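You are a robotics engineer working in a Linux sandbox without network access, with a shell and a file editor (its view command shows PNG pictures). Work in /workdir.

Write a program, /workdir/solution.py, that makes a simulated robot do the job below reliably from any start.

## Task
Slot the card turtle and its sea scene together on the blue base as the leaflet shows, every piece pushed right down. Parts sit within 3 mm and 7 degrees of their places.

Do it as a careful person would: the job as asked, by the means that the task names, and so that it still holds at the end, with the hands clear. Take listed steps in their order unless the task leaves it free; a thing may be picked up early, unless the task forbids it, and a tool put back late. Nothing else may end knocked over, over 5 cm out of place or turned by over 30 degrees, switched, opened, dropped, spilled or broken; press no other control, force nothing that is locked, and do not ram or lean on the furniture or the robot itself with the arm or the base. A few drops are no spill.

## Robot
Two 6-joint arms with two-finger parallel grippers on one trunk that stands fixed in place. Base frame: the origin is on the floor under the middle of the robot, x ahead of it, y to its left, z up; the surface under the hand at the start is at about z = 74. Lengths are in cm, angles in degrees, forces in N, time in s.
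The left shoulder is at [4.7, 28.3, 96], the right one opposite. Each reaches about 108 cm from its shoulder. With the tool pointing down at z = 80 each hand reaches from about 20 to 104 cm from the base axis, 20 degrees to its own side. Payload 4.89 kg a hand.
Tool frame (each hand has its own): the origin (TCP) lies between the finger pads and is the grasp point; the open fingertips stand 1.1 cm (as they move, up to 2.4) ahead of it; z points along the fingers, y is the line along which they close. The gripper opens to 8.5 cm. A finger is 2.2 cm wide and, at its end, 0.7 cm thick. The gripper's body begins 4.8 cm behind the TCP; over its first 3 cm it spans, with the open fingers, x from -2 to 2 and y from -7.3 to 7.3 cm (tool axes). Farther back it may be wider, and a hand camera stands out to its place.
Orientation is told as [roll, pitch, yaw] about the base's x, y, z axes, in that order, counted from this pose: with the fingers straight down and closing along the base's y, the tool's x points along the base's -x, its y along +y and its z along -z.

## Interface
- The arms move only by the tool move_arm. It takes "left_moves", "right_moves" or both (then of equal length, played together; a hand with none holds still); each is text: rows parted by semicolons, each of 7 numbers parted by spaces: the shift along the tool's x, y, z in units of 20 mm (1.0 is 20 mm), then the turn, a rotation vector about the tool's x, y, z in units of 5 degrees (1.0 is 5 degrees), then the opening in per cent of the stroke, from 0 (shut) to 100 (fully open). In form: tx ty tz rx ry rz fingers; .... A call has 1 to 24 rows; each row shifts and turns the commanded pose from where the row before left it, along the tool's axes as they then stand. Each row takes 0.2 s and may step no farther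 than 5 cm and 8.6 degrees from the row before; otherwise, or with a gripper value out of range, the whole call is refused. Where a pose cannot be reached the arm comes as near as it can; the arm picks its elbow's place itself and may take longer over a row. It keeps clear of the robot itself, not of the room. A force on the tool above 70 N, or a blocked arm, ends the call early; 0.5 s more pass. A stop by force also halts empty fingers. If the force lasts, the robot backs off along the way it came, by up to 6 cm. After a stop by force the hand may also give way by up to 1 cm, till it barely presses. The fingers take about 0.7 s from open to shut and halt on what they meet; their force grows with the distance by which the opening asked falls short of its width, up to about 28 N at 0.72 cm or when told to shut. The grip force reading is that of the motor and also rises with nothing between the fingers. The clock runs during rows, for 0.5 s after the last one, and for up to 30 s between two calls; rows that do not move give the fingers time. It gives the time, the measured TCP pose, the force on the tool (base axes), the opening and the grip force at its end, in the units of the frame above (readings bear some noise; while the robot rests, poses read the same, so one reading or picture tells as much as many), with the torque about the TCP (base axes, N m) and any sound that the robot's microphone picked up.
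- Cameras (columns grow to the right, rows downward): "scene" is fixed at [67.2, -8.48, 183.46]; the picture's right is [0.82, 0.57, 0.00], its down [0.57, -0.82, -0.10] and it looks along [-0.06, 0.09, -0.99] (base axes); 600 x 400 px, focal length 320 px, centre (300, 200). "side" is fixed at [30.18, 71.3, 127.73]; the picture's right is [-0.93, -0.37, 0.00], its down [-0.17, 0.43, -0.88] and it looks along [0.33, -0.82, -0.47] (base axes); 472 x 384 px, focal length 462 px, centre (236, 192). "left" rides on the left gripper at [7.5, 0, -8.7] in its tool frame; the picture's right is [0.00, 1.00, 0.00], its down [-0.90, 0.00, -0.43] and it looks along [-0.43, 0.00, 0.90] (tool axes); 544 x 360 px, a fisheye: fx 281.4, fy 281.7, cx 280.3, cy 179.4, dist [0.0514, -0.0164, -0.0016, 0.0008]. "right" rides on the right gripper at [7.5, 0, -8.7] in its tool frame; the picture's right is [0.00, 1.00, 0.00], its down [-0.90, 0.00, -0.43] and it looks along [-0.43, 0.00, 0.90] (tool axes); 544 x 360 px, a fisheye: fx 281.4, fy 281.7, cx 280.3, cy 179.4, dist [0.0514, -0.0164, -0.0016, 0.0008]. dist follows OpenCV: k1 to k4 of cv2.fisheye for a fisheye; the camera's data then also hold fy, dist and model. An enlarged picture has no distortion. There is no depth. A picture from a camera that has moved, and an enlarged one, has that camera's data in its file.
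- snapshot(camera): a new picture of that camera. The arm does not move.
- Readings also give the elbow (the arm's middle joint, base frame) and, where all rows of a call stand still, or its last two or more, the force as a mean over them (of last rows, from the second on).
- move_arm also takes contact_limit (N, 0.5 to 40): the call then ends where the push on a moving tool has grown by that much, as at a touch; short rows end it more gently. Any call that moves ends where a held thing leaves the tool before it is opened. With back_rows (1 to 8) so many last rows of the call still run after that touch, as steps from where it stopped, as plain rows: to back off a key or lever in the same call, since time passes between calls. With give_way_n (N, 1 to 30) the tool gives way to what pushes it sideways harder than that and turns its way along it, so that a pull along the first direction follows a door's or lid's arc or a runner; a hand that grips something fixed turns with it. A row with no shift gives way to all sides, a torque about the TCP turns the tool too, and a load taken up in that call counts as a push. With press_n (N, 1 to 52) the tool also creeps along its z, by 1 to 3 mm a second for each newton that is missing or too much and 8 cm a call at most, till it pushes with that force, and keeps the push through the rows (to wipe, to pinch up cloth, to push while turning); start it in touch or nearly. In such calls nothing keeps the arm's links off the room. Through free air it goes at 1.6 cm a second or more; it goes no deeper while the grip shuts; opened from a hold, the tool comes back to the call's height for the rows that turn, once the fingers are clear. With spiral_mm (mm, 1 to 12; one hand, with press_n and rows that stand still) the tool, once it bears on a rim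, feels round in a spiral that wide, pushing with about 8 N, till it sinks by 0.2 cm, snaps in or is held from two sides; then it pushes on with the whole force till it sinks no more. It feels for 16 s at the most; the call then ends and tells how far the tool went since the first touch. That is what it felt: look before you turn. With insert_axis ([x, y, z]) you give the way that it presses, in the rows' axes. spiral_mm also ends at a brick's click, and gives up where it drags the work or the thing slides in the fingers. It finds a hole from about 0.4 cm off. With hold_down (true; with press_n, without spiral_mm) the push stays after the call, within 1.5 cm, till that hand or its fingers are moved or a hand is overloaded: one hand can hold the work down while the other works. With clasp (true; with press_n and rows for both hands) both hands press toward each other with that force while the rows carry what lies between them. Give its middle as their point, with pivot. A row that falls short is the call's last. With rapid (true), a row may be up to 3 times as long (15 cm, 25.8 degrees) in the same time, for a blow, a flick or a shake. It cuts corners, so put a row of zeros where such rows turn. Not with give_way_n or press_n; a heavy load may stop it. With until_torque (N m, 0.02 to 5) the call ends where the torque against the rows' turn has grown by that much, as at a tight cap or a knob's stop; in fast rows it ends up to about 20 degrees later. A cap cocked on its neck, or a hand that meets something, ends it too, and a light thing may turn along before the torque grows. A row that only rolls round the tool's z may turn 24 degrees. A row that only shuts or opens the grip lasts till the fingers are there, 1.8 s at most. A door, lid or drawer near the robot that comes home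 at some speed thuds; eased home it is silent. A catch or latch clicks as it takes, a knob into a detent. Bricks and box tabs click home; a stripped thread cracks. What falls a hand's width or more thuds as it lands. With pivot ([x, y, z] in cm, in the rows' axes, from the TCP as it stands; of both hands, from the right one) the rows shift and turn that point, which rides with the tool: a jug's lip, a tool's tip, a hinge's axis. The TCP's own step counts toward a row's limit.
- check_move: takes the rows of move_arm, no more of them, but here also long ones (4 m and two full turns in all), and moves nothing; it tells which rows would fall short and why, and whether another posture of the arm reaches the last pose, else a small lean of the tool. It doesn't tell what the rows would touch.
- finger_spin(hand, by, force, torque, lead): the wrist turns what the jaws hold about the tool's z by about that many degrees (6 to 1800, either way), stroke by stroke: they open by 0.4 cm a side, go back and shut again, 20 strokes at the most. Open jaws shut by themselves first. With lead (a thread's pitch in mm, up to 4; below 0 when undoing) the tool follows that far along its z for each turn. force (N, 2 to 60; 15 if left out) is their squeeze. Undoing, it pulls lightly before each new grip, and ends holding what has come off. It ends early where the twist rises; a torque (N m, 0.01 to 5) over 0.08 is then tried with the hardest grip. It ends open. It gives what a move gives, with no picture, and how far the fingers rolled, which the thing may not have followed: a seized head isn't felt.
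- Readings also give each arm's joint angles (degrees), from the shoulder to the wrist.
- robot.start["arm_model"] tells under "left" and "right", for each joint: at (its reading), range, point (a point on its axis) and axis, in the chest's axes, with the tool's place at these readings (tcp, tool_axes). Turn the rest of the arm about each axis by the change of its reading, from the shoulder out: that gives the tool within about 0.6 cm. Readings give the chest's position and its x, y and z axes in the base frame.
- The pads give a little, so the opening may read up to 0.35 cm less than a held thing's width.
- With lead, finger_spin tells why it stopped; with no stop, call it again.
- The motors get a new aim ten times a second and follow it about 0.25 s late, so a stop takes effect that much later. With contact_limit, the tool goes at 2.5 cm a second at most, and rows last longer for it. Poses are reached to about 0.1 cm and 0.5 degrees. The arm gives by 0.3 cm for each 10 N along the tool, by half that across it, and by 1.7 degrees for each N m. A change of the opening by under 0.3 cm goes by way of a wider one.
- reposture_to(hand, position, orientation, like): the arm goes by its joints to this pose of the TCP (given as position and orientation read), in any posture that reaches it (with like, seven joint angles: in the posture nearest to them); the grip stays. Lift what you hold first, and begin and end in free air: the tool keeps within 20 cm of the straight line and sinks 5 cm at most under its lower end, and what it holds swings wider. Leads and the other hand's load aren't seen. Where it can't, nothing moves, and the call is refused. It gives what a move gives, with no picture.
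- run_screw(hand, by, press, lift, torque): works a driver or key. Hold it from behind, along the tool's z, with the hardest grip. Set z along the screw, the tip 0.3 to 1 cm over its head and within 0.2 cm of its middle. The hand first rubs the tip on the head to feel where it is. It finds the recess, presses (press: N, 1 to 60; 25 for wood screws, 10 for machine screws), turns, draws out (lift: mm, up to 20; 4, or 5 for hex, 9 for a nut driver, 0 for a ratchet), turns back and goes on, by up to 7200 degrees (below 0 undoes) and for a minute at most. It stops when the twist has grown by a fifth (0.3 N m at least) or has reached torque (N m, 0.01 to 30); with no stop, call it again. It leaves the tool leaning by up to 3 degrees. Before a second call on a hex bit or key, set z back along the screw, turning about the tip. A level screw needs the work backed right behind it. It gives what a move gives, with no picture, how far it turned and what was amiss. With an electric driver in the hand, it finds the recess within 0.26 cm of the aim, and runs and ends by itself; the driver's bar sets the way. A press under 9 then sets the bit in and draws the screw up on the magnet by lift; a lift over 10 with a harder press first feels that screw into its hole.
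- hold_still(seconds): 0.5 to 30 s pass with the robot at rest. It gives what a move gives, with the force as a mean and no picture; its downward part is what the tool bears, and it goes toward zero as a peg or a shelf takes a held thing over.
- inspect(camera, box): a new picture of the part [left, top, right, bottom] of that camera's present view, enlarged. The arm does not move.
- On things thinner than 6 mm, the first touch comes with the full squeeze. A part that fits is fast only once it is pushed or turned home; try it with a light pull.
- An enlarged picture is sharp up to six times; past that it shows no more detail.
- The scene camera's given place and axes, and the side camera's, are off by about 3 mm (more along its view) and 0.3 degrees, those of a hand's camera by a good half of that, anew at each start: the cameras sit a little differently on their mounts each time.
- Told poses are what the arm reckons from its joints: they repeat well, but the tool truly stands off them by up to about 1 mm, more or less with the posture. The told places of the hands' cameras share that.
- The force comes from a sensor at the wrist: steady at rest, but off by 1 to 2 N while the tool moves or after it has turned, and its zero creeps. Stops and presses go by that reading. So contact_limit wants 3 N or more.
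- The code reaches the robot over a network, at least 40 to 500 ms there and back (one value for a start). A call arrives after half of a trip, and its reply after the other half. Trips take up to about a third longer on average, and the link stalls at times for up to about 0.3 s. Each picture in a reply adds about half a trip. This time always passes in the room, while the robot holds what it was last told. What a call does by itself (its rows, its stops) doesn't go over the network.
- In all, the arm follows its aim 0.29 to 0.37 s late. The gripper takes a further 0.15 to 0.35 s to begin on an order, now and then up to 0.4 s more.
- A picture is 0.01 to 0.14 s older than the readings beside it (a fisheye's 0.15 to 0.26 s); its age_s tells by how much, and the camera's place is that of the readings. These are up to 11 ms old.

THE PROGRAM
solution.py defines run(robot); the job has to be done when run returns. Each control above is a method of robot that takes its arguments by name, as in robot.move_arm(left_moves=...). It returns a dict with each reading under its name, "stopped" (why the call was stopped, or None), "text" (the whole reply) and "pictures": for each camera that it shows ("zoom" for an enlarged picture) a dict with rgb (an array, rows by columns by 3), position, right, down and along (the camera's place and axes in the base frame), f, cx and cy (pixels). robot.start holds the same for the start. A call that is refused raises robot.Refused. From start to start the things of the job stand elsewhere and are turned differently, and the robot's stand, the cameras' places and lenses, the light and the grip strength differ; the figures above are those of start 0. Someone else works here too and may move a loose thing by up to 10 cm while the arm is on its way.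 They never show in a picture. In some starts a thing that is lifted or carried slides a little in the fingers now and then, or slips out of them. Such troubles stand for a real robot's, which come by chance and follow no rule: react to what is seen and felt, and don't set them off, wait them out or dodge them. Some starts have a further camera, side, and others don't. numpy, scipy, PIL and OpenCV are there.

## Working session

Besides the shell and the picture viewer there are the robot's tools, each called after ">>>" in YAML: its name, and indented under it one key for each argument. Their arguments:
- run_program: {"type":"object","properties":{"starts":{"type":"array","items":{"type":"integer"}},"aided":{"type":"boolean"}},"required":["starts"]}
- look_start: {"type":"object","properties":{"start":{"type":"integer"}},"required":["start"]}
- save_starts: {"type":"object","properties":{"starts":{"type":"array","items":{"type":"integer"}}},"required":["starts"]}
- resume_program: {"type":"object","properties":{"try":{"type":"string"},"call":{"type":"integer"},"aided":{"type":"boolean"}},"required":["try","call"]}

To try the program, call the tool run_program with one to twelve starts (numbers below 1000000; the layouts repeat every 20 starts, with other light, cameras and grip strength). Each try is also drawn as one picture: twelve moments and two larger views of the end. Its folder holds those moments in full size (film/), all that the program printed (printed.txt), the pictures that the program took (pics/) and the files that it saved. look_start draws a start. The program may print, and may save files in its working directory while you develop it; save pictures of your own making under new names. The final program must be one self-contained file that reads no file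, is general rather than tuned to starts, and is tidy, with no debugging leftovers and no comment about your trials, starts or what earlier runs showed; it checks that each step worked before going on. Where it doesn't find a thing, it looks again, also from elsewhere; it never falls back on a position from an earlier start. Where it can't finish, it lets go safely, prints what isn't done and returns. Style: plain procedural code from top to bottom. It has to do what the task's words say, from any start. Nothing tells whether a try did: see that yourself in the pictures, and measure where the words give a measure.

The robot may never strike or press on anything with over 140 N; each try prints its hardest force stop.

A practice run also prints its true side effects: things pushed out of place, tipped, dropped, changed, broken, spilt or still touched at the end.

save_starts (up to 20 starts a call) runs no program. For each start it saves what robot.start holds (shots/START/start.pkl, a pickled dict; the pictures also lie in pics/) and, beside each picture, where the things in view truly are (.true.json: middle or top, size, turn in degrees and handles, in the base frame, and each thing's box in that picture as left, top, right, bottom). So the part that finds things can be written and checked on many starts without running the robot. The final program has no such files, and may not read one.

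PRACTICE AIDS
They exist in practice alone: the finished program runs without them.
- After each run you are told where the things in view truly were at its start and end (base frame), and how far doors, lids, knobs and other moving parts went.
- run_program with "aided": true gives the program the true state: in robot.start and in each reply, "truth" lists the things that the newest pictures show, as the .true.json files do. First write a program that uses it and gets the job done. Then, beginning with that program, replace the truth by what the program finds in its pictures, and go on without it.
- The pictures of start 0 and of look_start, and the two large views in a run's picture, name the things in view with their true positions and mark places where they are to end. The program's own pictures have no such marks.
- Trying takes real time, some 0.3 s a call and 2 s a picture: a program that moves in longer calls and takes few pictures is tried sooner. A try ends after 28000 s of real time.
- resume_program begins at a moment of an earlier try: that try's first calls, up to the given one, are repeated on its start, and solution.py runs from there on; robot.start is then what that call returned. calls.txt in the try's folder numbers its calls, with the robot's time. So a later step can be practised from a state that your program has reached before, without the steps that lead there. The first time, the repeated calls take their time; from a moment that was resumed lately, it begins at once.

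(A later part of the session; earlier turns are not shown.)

```bash
cd /workdir; cat src/f_clear.py src/g_grips.py
```

```text
# ---------------------------------------------------------------- keeping clear

MARGIN = 1.0  # kept free around a travelling hand
DEPTHS = (3.4, 2.9, 2.4, 1.9, 1.4)  # how far the fingers may reach over a card
LANES = np.arange(-8.7, 15, 1.45)  # lines along which a piece may be carried past the others
LEAFLET_FOOT = 21.0  # the leaflet leans back on its stand behind the tray
LEAFLET_STAND = place(shift(0, LEAFLET_FOOT, TABLE) @ turn("x", 58),
                      plane_grid(np.arange(-24, 25, 2), np.arange(0, 31, 2)).reshape(-1, 3))


def fingertip(opening):
    """How far the fingertips stand ahead of the TCP; the fingers swing forward as they shut."""
    return np.sqrt(5.75 ** 2 - (opening / 2 - 0.55) ** 2) - 3.33


@cache
def hand_boxes(opening):
    """Boxes that hold the hand: in the tool's axes the range of x, the range of |y| and the front in z."""
    half, tip = opening / 2, fingertip(opening)
    fingers = [(-1.1, 1.1, half, half + 0.7, tip), (-1.1, 1.1, half, half + 1.3, tip - 0.7), (-1.4, 1.4, -9, half + 1.7, tip - 3.8)]
    links = [(-width, width, -9, np.interp(back + 1, (4.8, 9.2), (3.05 + 1.07 * half, 6.3 + 0.3 * half)), tip - back)
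             for back, width in ((4.4, 1.4), (5.3, 1.4), (6.2, 2), (7.2, 2), (8.2, 2))]
    camera, wrist = (-5.5, 10, -9, 3.8, -8.4), (-6, 6, -9, 6, -19)
    return np.array([*fingers, *links, camera, wrist])


@cache
def hand_points(opening):
    """Points spread over the hand, in the tool's axes."""
    return np.array([(x, side * y, z) for left, right, inner, outer, front in hand_boxes(opening) for side in (-1, 1)
                     for x in np.linspace(left, right, 3) for y in (max(inner, outer / 3), outer)
                     for z in np.linspace(front, front - right - 2, 4)])


def gap(goal, boxes, points):
    """The least room between the points and the boxes at a tool pose; the boxes reach back without end."""
    x, y, z = place(inverse(goal), points).T[:, :, None]
    left, right, inner, outer, front = boxes.T
    return np.maximum.reduce([left - x, x - right, inner - np.abs(y), np.abs(y) - outer, z - front]).min(initial=9) - CARD / 2


def gap_to_ground(goal, boxes):
    corners = boxes[:, [(x, y, 4) for x in (0, 1) for y in (2, 3)]].reshape(-1, 3).clip((-99, 0, -99))
    corners = place(goal, np.r_[corners, corners * (1, -1, 1)])
    return (corners[:, 2] - ground(corners, -0.2)).min()


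def is_clear(goal, boxes, points):
    return gap_to_ground(goal, boxes) > MARGIN and gap(goal, boxes, points) > MARGIN


def others(job, piece=None):
    """The pieces, but for this one, that stand or lie in known places."""
    return [other for other in job.pieces if other is not piece and other.pose is not None]


def obstacles(job, hand=None, but=None):
    """Points of all that is in the way of a hand: the leaflet, the pieces, and the other hand with what it holds."""
    clouds = [place(piece.pose, piece.kind.cloud) for piece in others(job, but)]
    if hand:
        held = [place(inverse(piece.grip.pose), piece.kind.cloud) for piece in job.pieces if piece.hand == OTHER[hand]]
        clouds += [place(tool(job, OTHER[hand]), cloud) for cloud in (hand_points(job.opening[OTHER[hand]]), *held)]
    return np.concatenate([place(job.room, LEAFLET_STAND), *clouds])


def raised(job, hand, end, level):
    """The pose lifted to the level, or as near to it as the arm reaches."""
    lifted = (shift(0, 0, rise) @ end for rise in np.arange(level - end[2, 3], 0, -1))
    return next((one for one in lifted if in_reach(job, hand, one)), end)


def find_way(job, hand, start, goal, boxes, lanes):
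    """The corners of the lowest clear way from above the start to above the goal; None if there is none."""
    points = obstacles(job, hand)
    lanes = sorted(lanes, key=lambda y: abs(y - start[1, 3]) + 1.1 * abs(y - goal[1, 3]))
    for level in np.arange(min(start[2, 3], goal[2, 3]), 40):
        first, last = (raised(job, hand, end, level) for end in (start, goal))
        if not (is_clear(first, boxes, points) and is_clear(last, boxes, points)):
            continue
        for lane in [None, *lanes]:
            bends = [] if lane is None else [shift(0, lane - end[1, 3], level - end[2, 3]) @ end for end in (first, last)]
            way = [first, *bends, last]
            if in_reach(job, hand, *way[1:]) and all(
                    is_clear(step, boxes, points) for a, b in zip(way, way[1:]) for step in sweep(job, hand, a, b, 2)):
                return way
    return None


def find_detour(job, hand, start, goal, boxes):
    """The same by way of a stop on the arm's own side, where it has reach to spare."""
    for x, z in product((20, 30, 8), (max(goal[2, 3], 14), 24)):
        stop = pose((SIDE[hand] * x, -6, z), goal[:3, :3])
        there = in_reach(job, hand, stop) and find_way(job, hand, start, stop, boxes, LANES)
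        onward = there and find_way(job, hand, there[-1], goal, boxes, LANES)
        if onward:
            return there + onward
    return None


def travel(job, hand, goal, opening=None, load=None):
    """Takes a hand, and the piece that it holds, up, along a clear way and down to the goal."""
    start, care = aim(job, hand), {}
    boxes = np.r_[hand_boxes(job.opening[hand]), hand_boxes(job.opening[hand] if opening is None else opening)]
    if load:
        x, y, z = place(inverse(load.grip.pose), load.kind.outline).T
        # The piece may slide until it leaves the fingers, and must catch on nothing even then.
        slide = np.clip(fingertip(CARD) - z.min(), 0.7, DEPTHS[0]) - 0.7
        boxes = np.r_[hand_boxes(job.opening[hand]), [(x.min(), x.max(), -9, np.abs(y).max(), z.max() + slide)]]
        # One that was not drawn straight from its slot may swing round in them, so it goes by feel.
        care = {} if load.standing else dict(contact_limit=10)
    way = find_way(job, hand, start, goal, boxes, LANES if load else ()) or find_detour(job, hand, start, goal, boxes)
    if not way:
        raise Trouble("the %s hand has no clear way" % hand)
    for corner in way:
        if np.abs(aim(job, hand) - corner).max() > 0.2:
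            move(job, hand, corner, opening=None if corner is way[0] else opening, **care)
    if not load:
        move(job, hand, goal, opening=opening, rest=2)
    elif drive(job, hand, [goal], step=0.5, rest=2, contact_limit=5):
        # The piece hangs lower than it was taken.
        drive(job, hand, [shift(0, 0, 1) @ aim(job, hand)], rest=2)


def backed_off(job, hand, goal, opening):
    """The nearest pose behind the goal, along the tool's axis, from which the hand is free to travel."""
    boxes, points = hand_boxes(opening), obstacles(job)
    for back in np.arange(2, 14, 0.5):
        behind = goal @ shift(0, 0, -back)
        if all(is_clear(shift(0, 0, rise) @ behind, boxes, points) for rise in (0, 2, 5)):
            break
    return behind


def park(job, hand):
    goal = job.room @ shift(37 * SIDE[hand], -14, 25) @ pointing_down(0)
    if np.abs(aim(job, hand) - goal).max() > 0.5:
        travel(job, hand, goal)


# ---------------------------------------------------------------- choosing grips
# A grip is the tool's pose in the piece's frame. Costs rank the choices; the lowest is taken.

FROM_ABOVE = inverse(UPRIGHT) @ pointing_down(90)  # fingers on the faces, coming from the top edge
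FLIPS = (np.eye(4), turn("z", 180))
EDGE_BITE = 0.8  # how far the fingertips pass a card that they hold by its edges, where there is room
STEEPEST = 52  # the most that a hand leans near the tray
HANDOVER_COST = 2.5


@cache
def face_grips(name):
    """Grips with a pad on each face of the card."""
    kind, grips = KINDS[name], []
    for angle in range(0, 360, 15):
        frame = turn("z", angle)
        x, y, _ = place(inverse(frame), kind.area).T
        for across in np.arange(-10, 10.1, 0.5):
            between = y[np.abs(x - across) < 1.1]
            for depth in DEPTHS[not kind.tab:] if len(between) else ():
                tip = y[np.abs(x - across) < 1.6].max() - depth
                area = (between > tip).sum() * 0.2 ** 2
                if area > 1.3:
                    at = frame @ shift(across, tip + fingertip(CARD), 0) @ FROM_ABOVE
                    cost = 1 - 0.13 * min(area, 7) + 0.04 * abs(across - x.mean())
                    grips += [SimpleNamespace(pose=at @ flip, width=CARD, depth=depth, cost=cost) for flip in FLIPS]
    return grips


@cache
def edge_grips(name):
    """Grips on two opposite edges of the card, for one that lies flat."""
    kind, grips = KINDS[name], []
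    edge, offsets = along_line(kind.outline, 0.05), np.arange(-12, 12, 0.1)
    approaches = [turn("y", angle) @ flip for angle in (0, 25, -25, 180, 155, 205) for flip in FLIPS]
    for angle in range(0, 180, 10):
        frame = turn("z", angle)
        x, y, _ = place(inverse(frame), edge).T
        between = np.abs(x - offsets[:, None]) < 1.05
        high, low = np.where(between, y, -20).max(1), np.where(between, y, 20).min(1)
        # Both pads must bear on edges that face them, opposite each other, even if the hand is a little off.
        touching = [np.ma.array(np.broadcast_to(x, between.shape), mask=~between | (np.abs(y - side[:, None]) > 0.05))
                    for side in (high, low)]
        skew = np.maximum(touching[0].min(1) - touching[1].max(1), touching[1].min(1) - touching[0].max(1)).filled(9)
        even = np.maximum(np.abs(np.gradient(high)), np.abs(np.gradient(low))) < 0.035
        leeway = 0.1 * ndimage.distance_transform_edt(even & (skew < 0.12 * (high - low)) & (np.abs(high - low - 4.3) < 3.2))
        for i in np.flatnonzero(leeway[::2] > 0.25) * 2:
            width, at = high[i] - low[i], frame @ shift(offsets[i], (high[i] + low[i]) / 2, 0)
            cost = 1.5 - min(leeway[i], 0.6) + 0.05 * abs(offsets[i] - x.mean()) + max(0, skew[i])
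            grips += [SimpleNamespace(pose=at @ approach @ shift(0, 0, EDGE_BITE - fingertip(width)), width=width, depth=EDGE_BITE,
                                      cost=cost + 0.3 * (abs(approach[2, 2]) < 1)) for approach in approaches]
    return grips


def lean_of(goal):
    return np.degrees(np.arccos(np.clip(-goal[2, 2], -1, 1)))


def posture_cost(job, hand, goal):
    """Prefers an upright hand with its camera away from the other hand, on an arm that is not stretched."""
    return (lean_of(goal) / 45) ** 2 + 0.1 * (1 - SIDE[hand] * goal[0, 0]) + 0.02 * max(0, 6 - posture(job, hand, goal).spare)


def stretch_cost(job, hand, goal):
    """Shuns a pose from which the arm could hardly lift a piece over the others."""
    return max(0, 3 - posture(job, hand, goal).spare)


def hover_height(kind):
    return 3.0 if kind.tab else 9.0


def places(piece):
    """The poses in which the piece is as the leaflet shows."""
    return [piece.place, piece.place @ turn("y", 180)][:1 + piece.kind.symmetric]


def plan_insertion(job, piece, hand, grip, points, slack=0.0):
    """The cost of setting the piece in its place with this grip, and the piece's pose there."""
    best, boxes = (np.inf, None), hand_boxes(AJAR)
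    lever = abs(place(grip.pose, (0, 0, 1.2))[0])
    for target in places(piece) if grip.width == CARD else ():
        seat = target @ grip.pose
        if lean_of(seat) > 35 or not in_reach(job, hand, seat, shift(0, 0, hover_height(piece.kind) + 1) @ seat):
            continue
        room, height = gap(seat, boxes, points) + slack, gap_to_ground(seat, boxes) + slack
        # An arch that is well into the ribs can be let go a little short of the base.
        if height > 0.4 and (room > 0.1 or not piece.kind.tab and gap(shift(0, 0, 3.5) @ seat, boxes, points) > 0):
            cost = posture_cost(job, hand, seat) + lean_of(seat) / 40 + 0.06 * lever ** 2
            cost += 0.5 * np.clip(0.4 - room, 0, 0.4) + (room <= 0.1)
            best = min(best, (cost, target), key=lambda plan: plan[0])
    return best


def target_for(job, piece):
    """The pose in which the held piece can be set in its place; None if the grip does not allow it."""
    return plan_insertion(job, piece, piece.hand, piece.grip, obstacles(job), slack=0.15)[1]


def slotting_grips(job, piece):
    """For each hand, the grips with which it can set the piece in its place, with all that they cost, the best first."""
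    points, grips = obstacles(job, but=piece), [grip for grip in face_grips(piece.kind.name) if grip.pose[1, 2] < -0.8]
    ranked = {}
    for hand in HANDS:
        costs = [grip.cost + plan_insertion(job, piece, hand, grip, points)[0] + stretch_cost(job, hand, piece.place @ grip.pose)
                 for grip in grips]
        ranked[hand] = [(costs[i], grips[i]) for i in np.argsort(costs) if np.isfinite(costs[i])]
    return ranked


@cache
def passing_grips(name):
    """Grips for a hand that only passes the piece back; those that leave its top free come first."""
    top = (0, KINDS[name].outline[:, 1].max())
    ranked = [(grip.cost + max(0, 4 - np.linalg.norm(place(grip.pose, (0, 0, 1.2))[:2] - top)) + abs(grip.pose[1, 2]), grip)
              for grip in face_grips(name)]
    return sorted(ranked, key=lambda entry: entry[0])


def handover_cost(held, taken):
    """What it costs to take the piece by one grip while the other hand has it by another."""
    apart = np.degrees(np.arccos(np.clip(held.pose[:3, 2] @ taken.pose[:3, 2], -1, 1)))
    if not 55 < apart < 137:
        return np.inf
    room = min(gap(taken.pose, hand_boxes(TAKING), place(held.pose, hand_points(held.width))),
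               gap(held.pose, hand_boxes(held.width + 1), place(taken.pose, hand_points(TAKING))))
    return HANDOVER_COST + ((apart - 90) / 60) ** 2 + 1.5 * max(0, 0.6 - room) if room > 0.15 else np.inf


def best_taker(held, ranked):
    """The best of the ranked grips for taking the piece from the held one: its whole cost, and the grip."""
    best = (np.inf, None)
    for cost, grip in ranked:
        if cost + HANDOVER_COST < best[0]:
            best = min(best, (cost + handover_cost(held, grip), grip), key=lambda plan: plan[0])
    return best


def plan_handover(piece, giver, held, slotting):
    """The same, where the other hand either slots the piece in or passes it back for that."""
    best = best_taker(held, slotting[OTHER[giver]])
    for cost, grip in passing_grips(piece.kind.name):
        if cost + 3 * HANDOVER_COST > best[0]:
            break
        cost += handover_cost(held, grip)
        if cost + 2 * HANDOVER_COST < best[0]:
            best = min(best, (cost + best_taker(grip, slotting[giver])[0], grip), key=lambda plan: plan[0])
    return best


def pick_options(piece):
    """Ways to close the fingers on the piece as it stands or lies: least cost, grip, tool pose and opening."""
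    options = []
    for askew in (0,) if piece.standing else (0, 18, -18, 36, -36):
        # Fingers that come a little askew set a leaning card upright as they shut.
        swing = shift(0, 0, 1.4) @ turn("x", askew) @ shift(0, 0, -1.4)
        opening = 1.3 + 0.3 * piece.kind.middle[1] if piece.standing else 2 + abs(askew) / 20
        options += [(grip.cost + abs(askew) / 45, grip, piece.pose @ grip.pose @ swing, opening)
                    for grip in face_grips(piece.kind.name) if askew == 0 or grip.depth < 2.5]
    if not piece.standing:
        options += [(grip.cost + HANDOVER_COST, grip, piece.pose @ grip.pose, min(STROKE, grip.width + 1.4))
                    for grip in edge_grips(piece.kind.name)]
    options = [option for option in options if lean_of(option[2]) < STEEPEST]
    return sorted(options, key=lambda option: option[0] + (lean_of(option[2]) / 45) ** 2)


def plan_pick(job, piece):
    """The best way to take the piece up, all the way to its place considered, or None if there is none."""
    best = slotting = None
    points, own = obstacles(job, but=piece), place(piece.pose, piece.kind.cloud)
    near = points[np.linalg.norm(points - own.mean(0), axis=1) < 24]
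    for least, grip, goal, opening in pick_options(piece):
        if best and least + (lean_of(goal) / 45) ** 2 > best.cost:
            break
        boxes, by_edges = np.r_[hand_boxes(opening), hand_boxes(grip.width)], grip.width > CARD
        short = -gap_to_ground(goal, boxes) / -goal[2, 2]
        if short > ((EDGE_BITE - 0.08 if abs(grip.pose[2, 2]) > 0.99 else 0.3) if by_edges else -0.3):
            continue
        if by_edges and short > 0:
            back = shift(0, 0, -short)
            grip, goal = SimpleNamespace(pose=grip.pose @ back, width=grip.width, depth=EDGE_BITE - short, cost=grip.cost), goal @ back
            least += 0.4 * short
        room = gap(goal, boxes, near)
        if room < (0 if piece.standing else 0.15) or not by_edges and gap(goal, hand_boxes(opening), own) < 0.1:
            continue
        least += (1 if piece.standing else 2.5) * max(0, 0.7 - room) + 0.5 * sum(
            np.abs(goal - failed).max() < 1 for failed in piece.failed) ** 2
        for hand in HANDS:
            if SIDE[hand] * goal[0, 3] < -17 or not in_reach(job, hand, goal, goal @ shift(0, 0, -4), shift(0, 0, 4) @ goal):
                continue
            cost = least + posture_cost(job, hand, goal) + 0.02 * max(0, -SIDE[hand] * goal[0, 3])
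            cost += 2 * stretch_cost(job, hand, goal) * (not piece.standing) - HANDOVER_COST * by_edges
            after = plan_insertion(job, piece, hand, grip, points)[0]
            direct = np.isfinite(after)
            if not direct and (not best or cost + HANDOVER_COST < best.cost) and not (piece.standing and best):
                slotting = slotting or slotting_grips(job, piece)
                after = plan_handover(piece, hand, grip, slotting)[0]
            if cost + after < (best.cost if best else np.inf):
                best = SimpleNamespace(cost=cost + after, hand=hand, grip=grip, goal=goal, opening=opening, direct=direct)
    return best
```

```bash
cd /workdir; cat src/i_handle.py src/j_run.py
```

```text
# ---------------------------------------------------------------- handling the pieces

def is_held(job, hand, width):
    return abs(job.reading[hand + "_opening"] - width) < (0.18 if width == CARD else 0.9)


def check_held(job, piece):
    if not is_held(job, piece.hand, piece.grip.width):
        raise Trouble("it is not in the %s hand" % piece.hand)


def take_hold(job, piece, plan):
    """Closes the fingers on the piece where it is."""
    hand, grip = plan.hand, plan.grip
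    piece.failed.append(plan.goal)
    travel(job, hand, backed_off(job, hand, plan.goal, plan.opening), plan.opening)
    if grip.width == CARD:
        drive(job, hand, [plan.goal], step=0.5, contact_limit=6)
    else:
        # Feel for the ground, then leave room for the fingertips to swing forward.
        swing = fingertip(grip.width) - fingertip(plan.opening)
        drive(job, hand, [plan.goal @ shift(0, 0, -0.7)], step=0.5, contact_limit=5)
        felt = drive(job, hand, [plan.goal @ shift(0, 0, swing + 0.6)], step=0.12, contact_limit=4)
        drive(job, hand, [aim(job, hand) @ shift(0, 0, 0.03 - swing) if felt else plan.goal])
    if difference(plan.goal, tool(job, hand))[2] < (-0.7 if grip.width == CARD else -0.45):
        raise Trouble("the %s hand met something on its way in" % hand)
    drive(job, hand, [], opening=max(SHUT, grip.width - 1.3), rest=3)
    # A leaning card keeps the fingers apart until it is lifted and can swing upright.
    askew = grip.width == CARD and not piece.standing and CARD < job.reading[hand + "_opening"] < plan.opening - 1
    if not (askew or is_held(job, hand, grip.width)):
        raise Trouble("the %s hand missed it" % hand)
    piece.grip = SimpleNamespace(pose=grip.pose @ shift(*difference(plan.goal, tool(job, hand))[:3] * (1, 0, 1)), width=grip.width)
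    piece.hand, piece.last, piece.pose = hand, middle_of(piece)[:2], None


def pick_up(job, piece, plan):
    if piece.standing and SIDE[plan.hand] * plan.goal[0, 3] > 17:
        watch(job, OTHER[plan.hand], piece)
    else:
        park(job, OTHER[plan.hand])
    take_hold(job, piece, plan)
    drive(job, plan.hand, [shift(0, 0, 3 if piece.standing else 4) @ aim(job, plan.hand)], step=0.5, contact_limit=15)
    if job.reading["stopped"] or not is_held(job, plan.hand, plan.grip.width):
        if job.reading[plan.hand + "_opening"] > CARD / 2:
            drive(job, plan.hand, [plan.goal], step=0.5, contact_limit=4)
        piece.hand = None
        raise Trouble("it does not come up in the %s hand" % plan.hand)
    piece.failed.pop()


def open_spots(job, hand):
    """Points on this hand's rack, the farthest from all pieces first."""
    spots, points = plane_grid(SIDE[hand] * np.arange(21, 36, 3.5), np.arange(-5, 6, 2.5)).reshape(-1, 3), obstacles(job)
    return sorted(spots, key=lambda spot: 0.1 * np.linalg.norm(spot) - min(9, np.linalg.norm(points - spot, axis=1).min(initial=9)))


def meeting_pose(job, giver, held, taken):
    """A pose of the piece at which both hands have it, each leaning towards its own side."""
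    across, up = held[:3, 2] - taken[:3, 2], 0.05 * held[:3, 0] - held[:3, 2] - taken[:3, 2]
    axes = Rotation.align_vectors([(-SIDE[giver], 0, 0), (0, 0, 1)], [across, up], weights=(np.inf, 1))[0].as_matrix()
    card = pose(axes=axes) @ shift(*-place(taken, (0, 0, 1.4)))
    height, points = 9 + 0.4 * max(0, lean_of(card @ held) - 45), obstacles(job)
    for rise in (0, 3, 6, 10):
        for spot in [*open_spots(job, giver), *((x * SIDE[giver], -3, 0) for x in (17, 14, 11))]:
            for heading in (0, 20, -20, 40, -40):
                at = shift(*spot) @ shift(0, 0, height + rise) @ turn("z", heading) @ card
                if all(in_reach(job, hand, goal, goal @ shift(0, 0, -8), shift(0, 0, 8) @ goal)
                       and is_clear(shift(0, 0, -3) @ goal, hand_boxes(6), points)
                       for hand, goal in ((giver, at @ held), (OTHER[giver], at @ taken))):
                    return at
    raise Trouble("the hands cannot meet")


def hand_over(job, piece):
    """Passes the piece to the other hand, for a grip with which it can be slotted in."""
    giver, taker = piece.hand, OTHER[piece.hand]
    grip = plan_handover(piece, giver, piece.grip, slotting_grips(job, piece))[1]
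    if grip is None:
        raise Trouble("the %s hand finds nowhere to take it" % taker)
    park(job, taker)
    travel(job, giver, meeting_pose(job, giver, piece.grip.pose, grip.pose) @ piece.grip.pose, load=piece)
    check_held(job, piece)
    piece.last = tool(job, giver)[:2, 3]
    goal = tool(job, giver) @ inverse(piece.grip.pose) @ grip.pose
    travel(job, taker, goal @ shift(0, 0, -grip.depth - 4), TAKING)
    move(job, taker, goal, step=0.5, contact_limit=8)
    drive(job, taker, [], opening=SHUT, rest=3)
    if not is_held(job, taker, CARD):
        raise Trouble("the %s hand missed it" % taker)
    opening = piece.grip.width + 1
    piece.hand, piece.grip, piece.standing = taker, grip, False
    drive(job, giver, [], opening=opening, rest=2)
    move(job, giver, aim(job, giver) @ shift(0, 0, -8), step=2)
    park(job, giver)
    check_held(job, piece)


def height_left(job, piece, target):
    return (tool(job, piece.hand) @ inverse(piece.grip.pose))[2, 3] - target[2, 3]


def press_home(job, piece, target, feel=False):
    """Lowers the held piece into its place and presses it down; feeling round for the slot, if asked to."""
    hand, seat = piece.hand, target @ piece.grip.pose
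    drive(job, hand, [shift(0, 0, -0.1) @ seat], step=0.4, contact_limit=5)
    check_held(job, piece)
    left = height_left(job, piece, target)
    way = dict(spiral_mm=4) if feel and left > 0.6 else dict(give_way_n=2)
    drive(job, hand, [], rest=int(np.clip(6 + 10 * left, 6, 24)), press_n=8, insert_axis=[-float(part) for part in seat[2, :3]], **way)
    check_held(job, piece)


def let_go(job, piece, at):
    hand = piece.hand
    drive(job, hand, [shift(0, 0, 0.3) @ aim(job, hand)])
    drive(job, hand, [], opening=AJAR, rest=2)
    piece.hand, piece.pose, piece.last, piece.standing = None, at, at[:2, 3], False
    move(job, hand, backed_off(job, hand, aim(job, hand), AJAR), step=1.5)


def insert(job, piece):
    """Carries the piece to its place and slots it in, unless it has slid too far in the fingers for that."""
    hand, hover = piece.hand, shift(0, 0, hover_height(piece.kind))
    target = target_for(job, piece)
    travel(job, hand, hover @ target @ piece.grip.pose, load=piece)
    for attempt in range(3):
        check_held(job, piece)
        piece.last, before = target[:2, 3], piece.grip
        if not any(watch(job, OTHER[hand], piece, choice) and observe(job, piece) for choice in range(3)) and not piece.standing:
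            raise Trouble("its place in the fingers is not to be seen")
        target = target_for(job, piece)
        if target is None:
            return
        if piece.grip is not before:
            goal = hover @ target @ piece.grip.pose
            if np.abs(difference(aim(job, hand), goal)[3:]).max() > 20:
                travel(job, hand, goal, load=piece)
            move(job, hand, goal, step=1)
        press_home(job, piece, target, feel=attempt > 0)
        if height_left(job, piece, target) > 0.35:
            piece.standing = False
            observe(job, piece)
        if height_left(job, piece, target) < (0.45 if piece.kind.tab else 2.3 if attempt < 2 else 3.6):
            return let_go(job, piece, target)
        move(job, hand, shift(0, 0, hover[2, 3] - height_left(job, piece, target)) @ aim(job, hand), step=1)
    raise Trouble("it does not go in")


def straighten(job, piece, plan):
    """Presses down, upright, a piece that is in its slot but leans or stands proud."""
    target = misplacement(piece, piece.place)[1]
    park(job, OTHER[plan.hand])
    take_hold(job, piece, plan)
    press_home(job, piece, target)
    let_go(job, piece, target)


def put_down(job, piece):
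    """Lays the held piece down on a free part of a rack, or where it is if there is no way there."""
    hand, goals = piece.hand, []
    park(job, OTHER[hand])
    for spot in open_spots(job, hand)[:5]:
        for heading in (0, 90, -90, 180):
            turned = turn("z", heading) @ pose(axes=aim(job, hand)[:3, :3])
            points = place(turned @ inverse(piece.grip.pose), piece.kind.outline)
            goals.append(shift(*(spot - (*points[:, :2].mean(0), points[:, 2].min() - 2.5))) @ turned)
    try:
        travel(job, hand, next((goal for goal in goals if in_reach(job, hand, goal)), goals[0]), load=piece)
    except Trouble as trouble:
        print("%s: laid down here, as %s" % (piece.kind.name, trouble))
    height = clearance(piece.kind, aim(job, hand) @ inverse(piece.grip.pose))
    drive(job, hand, [shift(0, 0, -height) @ aim(job, hand)], step=0.4, contact_limit=4)
    drive(job, hand, [], opening=piece.grip.width + 2, rest=3)
    piece.hand, piece.last, piece.standing = None, tool(job, hand)[:2, 3], False
    drive(job, hand, [aim(job, hand) @ shift(0, 0, -6)], step=1.5)


def shoved(kind, at, rear, step, pitches):
    """How a card comes to rest when a point of its edge is pushed on by a small step; None if it is blocked."""
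    pivot, hinge = place(at, rear), np.cross((0, 0, 1), at[:3, 2] * np.sign(at[2, 2]))
    slope = np.linalg.norm(hinge)
    if clearance(kind, shift(*step) @ at) < -0.6 * slope:
        return None
    poses = [nudge(np.r_[pivot + step, pitch * hinge / max(slope, 0.1)]) @ shift(*-pivot) @ at for pitch in pitches]
    return min((shift(0, 0, CARD / 2 - clearance(kind, one)) @ one for one in poses), key=lambda one: place(one, kind.middle)[2])


def overlap(kind, at, points):
    """How deep the points reach into the card."""
    local = place(inverse(at), points)
    return np.max(depth_in(kind, local) * (np.abs(local[:, 2]) < 0.45))


def lies_firmly(cloud, top):
    """Whether a flat card's middle is well between its points that rest on ground of that height."""
    borne, middle = np.float32(cloud[ground(cloud, 0.3) >= top, :2]), cloud[:, :2].mean(0)
    return len(borne) > 2 and cv2.pointPolygonTest(cv2.convexHull(borne), tuple(middle), True) > 0.7


def edge_touch(piece, ahead, aside, axes):
    """For a push on the card's edge, so far aside of its middle: the tool's pose, the card's point and the card's pose."""
    own, boxes = place(piece.pose, piece.kind.cloud), hand_boxes(SHUT)
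    rear = np.argmin(own @ ahead + 99 * (np.abs(np.cross(own - own.mean(0), ahead)[:, 2] - aside) > 0.4))
    start = shift(*own[rear] - 1.6 * ahead) @ axes
    rise = 0.1 - gap_to_ground(start, boxes)
    start = shift(0, 0, rise) @ start
    return (start, piece.kind.cloud[rear], piece.pose) if rise < fingertip(SHUT) and gap(start, boxes, own) > 0.1 else None


def face_touch(piece, ahead, tree, axes):
    """The same for pressing the card flat on the highest ground under it, to drag it along."""
    kind, own = piece.kind, place(piece.pose, piece.kind.cloud)
    top, room = ground(own).max(), tree.query(own)[0]
    borne = (depth_in(kind, kind.cloud) > 0.4) & (ground(own, 0.5) == top)
    if not borne.any() or abs(piece.pose[2, 2]) < (0.99 if room.min() < 0.5 else 0.85) or own[:, 2].min() > top + 0.4:
        return None
    index = np.argmax(np.minimum(room, 2.2) - 0.2 * own @ ahead + 99 * borne)
    at = shift(0, 0, top + CARD / 2 - own[index, 2]) @ laid_flat(piece.pose, own[index])
    return shift(*own[index, :2], top + CARD + fingertip(SHUT)) @ axes, kind.cloud[index], at


def pushes(job, piece, hand, angle, yaw, aside):
    """Pushes of growing length with the shut fingers, while there is room; on the card's face if aside is None."""
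    kind, ahead, axes, dragging = piece.kind, turn("z", angle)[:3, 0], pointing_down(angle + yaw), aside is None
    points, boxes = obstacles(job, but=piece), hand_boxes(SHUT)
    tree = cKDTree(points)
    touch = face_touch(piece, ahead, tree, axes) if dragging else edge_touch(piece, ahead, aside, axes)
    if touch is None or not in_reach(job, hand, touch[0], shift(*7 * ahead) @ touch[0]):
        return
    start, point, at = touch
    crowded, resting = np.mean(tree.query(place(at, kind.cloud))[0] < 0.5), overlap(kind, at, points) > 0.3
    mark = np.r_[middle_of(piece)[:2], 3 * ahead[:2], 9 if dragging else 1.2 * aside]
    for length in np.arange(-0.6, 6.1, 0.3):
        end = shift(*ahead * (length + 0.6)) @ start
        if length > 0.1:
            # A card rides up or down a step of the tray, but keeps its lean against another piece.
            at = shoved(kind, at, point, 0.3 * ahead, (0,) if crowded or dragging else range(-5, 6))
        if at is None or gap(end, boxes, points) < 0.2 or gap_to_ground(end, boxes) < 0.05:
            return
        if dragging and ground(end[:3, 3], 0.3) < ground(start[:3, 3]):
            return
        cloud = place(at, kind.cloud)
        room = tree.query(cloud)[0]
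        if np.mean(room < 0.5) > crowded + 0.02 or not resting and overlap(kind, at, points) > 0.35:
            return
        if place(inverse(job.room), cloud.mean(0))[1] < TABLE_EDGE + 2.3:
            return
        if length > 0.8 and (not dragging or lies_firmly(cloud, ground(start[:3, 3]))):
            merit = min(room.min(), 4) + 3 * cloud[:, 2].mean() + ground(cloud).mean() + (1 if aside else -0.1) * length
            yield SimpleNamespace(merit=merit - 0.5 * dragging, start=start, end=end, result=at, dragging=dragging, mark=mark)


def best_pushes(job, piece, hand, asides):
    """The best push from each side that has not been tried yet, the most promising first."""
    options = [max((push for yaw in (0, 90, 180, 270) for push in pushes(job, piece, hand, angle, yaw, aside)),
                   key=lambda push: push.merit, default=None) for angle, aside in product(range(0, 360, 15), asides)]
    options = [push for push in options if push and all(np.linalg.norm(push.mark - tried) > 1.5 for tried in piece.pushed)]
    return sorted(options, key=lambda push: -push.merit)


def plan_push(job, piece, hand):
    """A straight push after which the piece can be taken, else one that turns it or gains room, else None."""
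    lying = piece.pose
    for push in best_pushes(job, piece, hand, (0, None)):
        piece.pose = push.result
        plan, piece.pose = plan_pick(job, piece), lying
        if plan:
            return push
    return next(iter(best_pushes(job, piece, hand, (-1.3, 0, 1.3, None))), None)


def push_free(job, piece):
    """Pushes a piece that the fingers cannot take towards where they can, and tells whether there was a way."""
    hand = hand_for(middle_of(piece))
    push = plan_push(job, piece, hand)
    if push is None:
        return False
    piece.pushed.append(push.mark)
    park(job, OTHER[hand])
    travel(job, hand, backed_off(job, hand, push.start, SHUT), SHUT)
    drive(job, hand, [shift(0, 0, 0.6) @ push.start], step=0.5, contact_limit=5)
    felt = drive(job, hand, [shift(0, 0, -0.5) @ push.start], step=0.12, contact_limit=4)
    way = push.end[:3, 3] - push.start[:3, 3]
    if push.dragging:
        drive(job, hand, [shift(*way) @ aim(job, hand)], step=0.15, press_n=3)
        move(job, hand, shift(0, 0, 0.5) @ aim(job, hand))
    else:
        if felt:
            drive(job, hand, [shift(0, 0, 0.04) @ aim(job, hand)])
        drive(job, hand, [shift(*way) @ aim(job, hand)], step=0.3, contact_limit=6)
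    piece.last = place(push.result, piece.kind.middle)[:2]
    move(job, hand, shift(*-0.5 * way / np.linalg.norm(way)) @ aim(job, hand), shift(0, 0, 8) @ aim(job, hand), step=1.5)
    return True


def back_off(job, piece):
    """After a mishap: notes whether the piece is still held, and draws the empty hands away from it."""
    if piece.hand and not is_held(job, piece.hand, piece.grip.width):
        piece.last, piece.hand = (piece.last + tool(job, piece.hand)[:2, 3]) / 2, None
    piece.standing = False
    for hand in HANDS:
        if hand != piece.hand and tool(job, hand)[2, 3] < 20:
            squeezing = job.reading[hand + "_opening"] > job.opening[hand] + 0.15
            drive(job, hand, [], opening=max(AJAR, job.reading[hand + "_opening"] + 0.7 * squeezing), rest=2)
            drive(job, hand, [aim(job, hand) @ shift(0, 0, -5)], step=1.5)


# ---------------------------------------------------------------- the job

SEATED = 0.25  # how near its place a piece has to be seen


def is_seated(job, piece):
    """Looks from the piece's own side whether it is right down in its place."""
    hand = hand_for(piece.place[:2, 3])
    park(job, OTHER[hand])
    choices = [(30, 45, 22, 8), (30, 0, 0, 8)] if piece.kind.tab else [(30, 90, 25, 5), (30, 70, 25, 5)]
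    return any(go_to_view(job, hand, middle_of(piece), [choice]) and looks_seated(piece, [look_at(job, hand, piece, piece.place)])
               for choice in choices)


def build(job, piece):
    """Gets one piece into its place from wherever it is, and tells whether that worked."""
    mishaps = straightened = stuck = blocked = 0
    for _ in range(14):
        if stuck > 2:
            break
        try:
            if piece.hand and mishaps > 1:
                put_down(job, piece)
            if not piece.hand:
                mishaps = 0
                if not (piece.standing and find_in_slot(job, piece) or hunt(job, piece, attempt=stuck)):
                    piece.standing, stuck = False, stuck + 1
                    continue
                off = misplacement(piece, piece.place)[0]
                # A seated arch must never be drawn out again, for it would lift the ribs with it.
                if off < SEATED + straightened * (0.08 if piece.kind.tab else 0.25):
                    return True
                plan = plan_pick(job, piece)
                if plan is None and is_in_slot(piece) and off < 2 * SEATED:
                    return True
                if plan is None:
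                    stuck += is_in_slot(piece) or not push_free(job, piece)
                    continue
                if is_in_slot(piece) and straightened < 2 and plan.direct:
                    straightened += 1
                    straighten(job, piece, plan)
                    continue
                pick_up(job, piece, plan)
            if target_for(job, piece) is None:
                hand_over(job, piece)
                continue
            watcher = OTHER[piece.hand]
            insert(job, piece)
            if piece.hand:
                continue
            # The arches hide one another from the watching hand.
            if piece.kind.tab and looks_seated(piece, [look_at(job, watcher, piece, piece.place)]) or is_seated(job, piece):
                return True
        except Trouble as trouble:
            print("%s: %s" % (piece.kind.name, trouble))
            mishaps, blocked = mishaps + 1, blocked + ("blocked" in str(trouble))
            back_off(job, piece)
            if blocked > 1:
                raise
    if piece.hand:
        put_down(job, piece)
    return False


def inspect_all(job):
    """The figures that do not look right in a last view from each side; the shell's pieces hold one another."""
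    doubtful = []
    for hand in HANDS:
        park(job, OTHER[hand])
        centre = np.array([6 * SIDE[hand], 0, 3])
        views = [look(job, hand, box_around(centre - (8, 11, 3), centre + (8, 11, 5))) for yaw in (0, 50)
                 if go_to_view(job, hand, centre, [(36, yaw, 25, 8)])]
        for piece in job.pieces:
            if piece.kind.name in FIGURES and hand_for(piece.place[:2, 3]) == hand:
                if not looks_seated(piece, [evidence(view, piece.kind, others(job, piece)) for view in views]):
                    doubtful.append(piece)
    return [piece for piece in doubtful if not is_seated(job, piece)]


def new_piece(name, x, y):
    kind = KINDS[name]
    return SimpleNamespace(
        kind=kind, place=shift(x, y, 0) @ turn("z", 0 if kind.tab else 90) @ UPRIGHT,
        pose=None,  # where it is, if that is known and it is not held
        home=None, standing=False,  # its slot in the rack, and whether it stands there or was drawn straight from there
        last=np.zeros(2),  # where to look for it first
        hand=None, grip=None,  # who holds it, and how
        failed=[], pushed=[],  # the tool poses at which taking it has failed, and the pushes tried on it
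        done=False)


def new_job(robot):
    start = robot.start
    return SimpleNamespace(
        robot=robot, reading=start, pieces=[new_piece(*entry) for entry in LEAFLET],
        arm={hand: measure_arm(start, hand) for hand in HANDS},
        aim={hand: told_pose(start, hand) for hand in HANDS},
        opening=dict.fromkeys(HANDS, STROKE),
        base=dict.fromkeys(HANDS, turn("z", -90)),  # the base's pose in the robot's frame, as each arm finds it
        room=np.eye(4),  # the base's first place, from which the wall, the leaflet and the table's edge are reckoned
        mount={hand: inverse(told_pose(start, hand)) @ camera_pose(start["pictures"][hand]) for hand in HANDS},
        mount_error=dict.fromkeys(HANDS, np.eye(4)), balance={})


def assemble(job):
    find_base(job)
    for hand in HANDS:
        calibrate(job, hand)
        park(job, hand)
    survey(job)
    waiting = iter(job.pieces)
    for step in STEPS:
        pieces = [next(waiting) for _ in step]
        for piece in pieces * 2:
            piece.done = piece.done or build(job, piece)
        if not all(piece.done for piece in pieces):
            raise Trouble("a step of the leaflet cannot be finished")
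    for piece in inspect_all(job):
        piece.done = build(job, piece)


def run(robot):
    job = new_job(robot)
    try:
        assemble(job)
    except (Trouble, robot.Refused) as trouble:
        print("Stopped: %s" % trouble)
    for hand in HANDS:
        try:
            for piece in job.pieces:
                if piece.hand == hand:
                    put_down(job, piece)
            park(job, hand)
        except (Trouble, robot.Refused) as trouble:
            print("Clearing away: %s" % trouble)
    missing = [piece.kind.name for piece in job.pieces if not piece.done]
    print("Not in place: " + ", ".join(missing) if missing else "All pieces are in place.")
```

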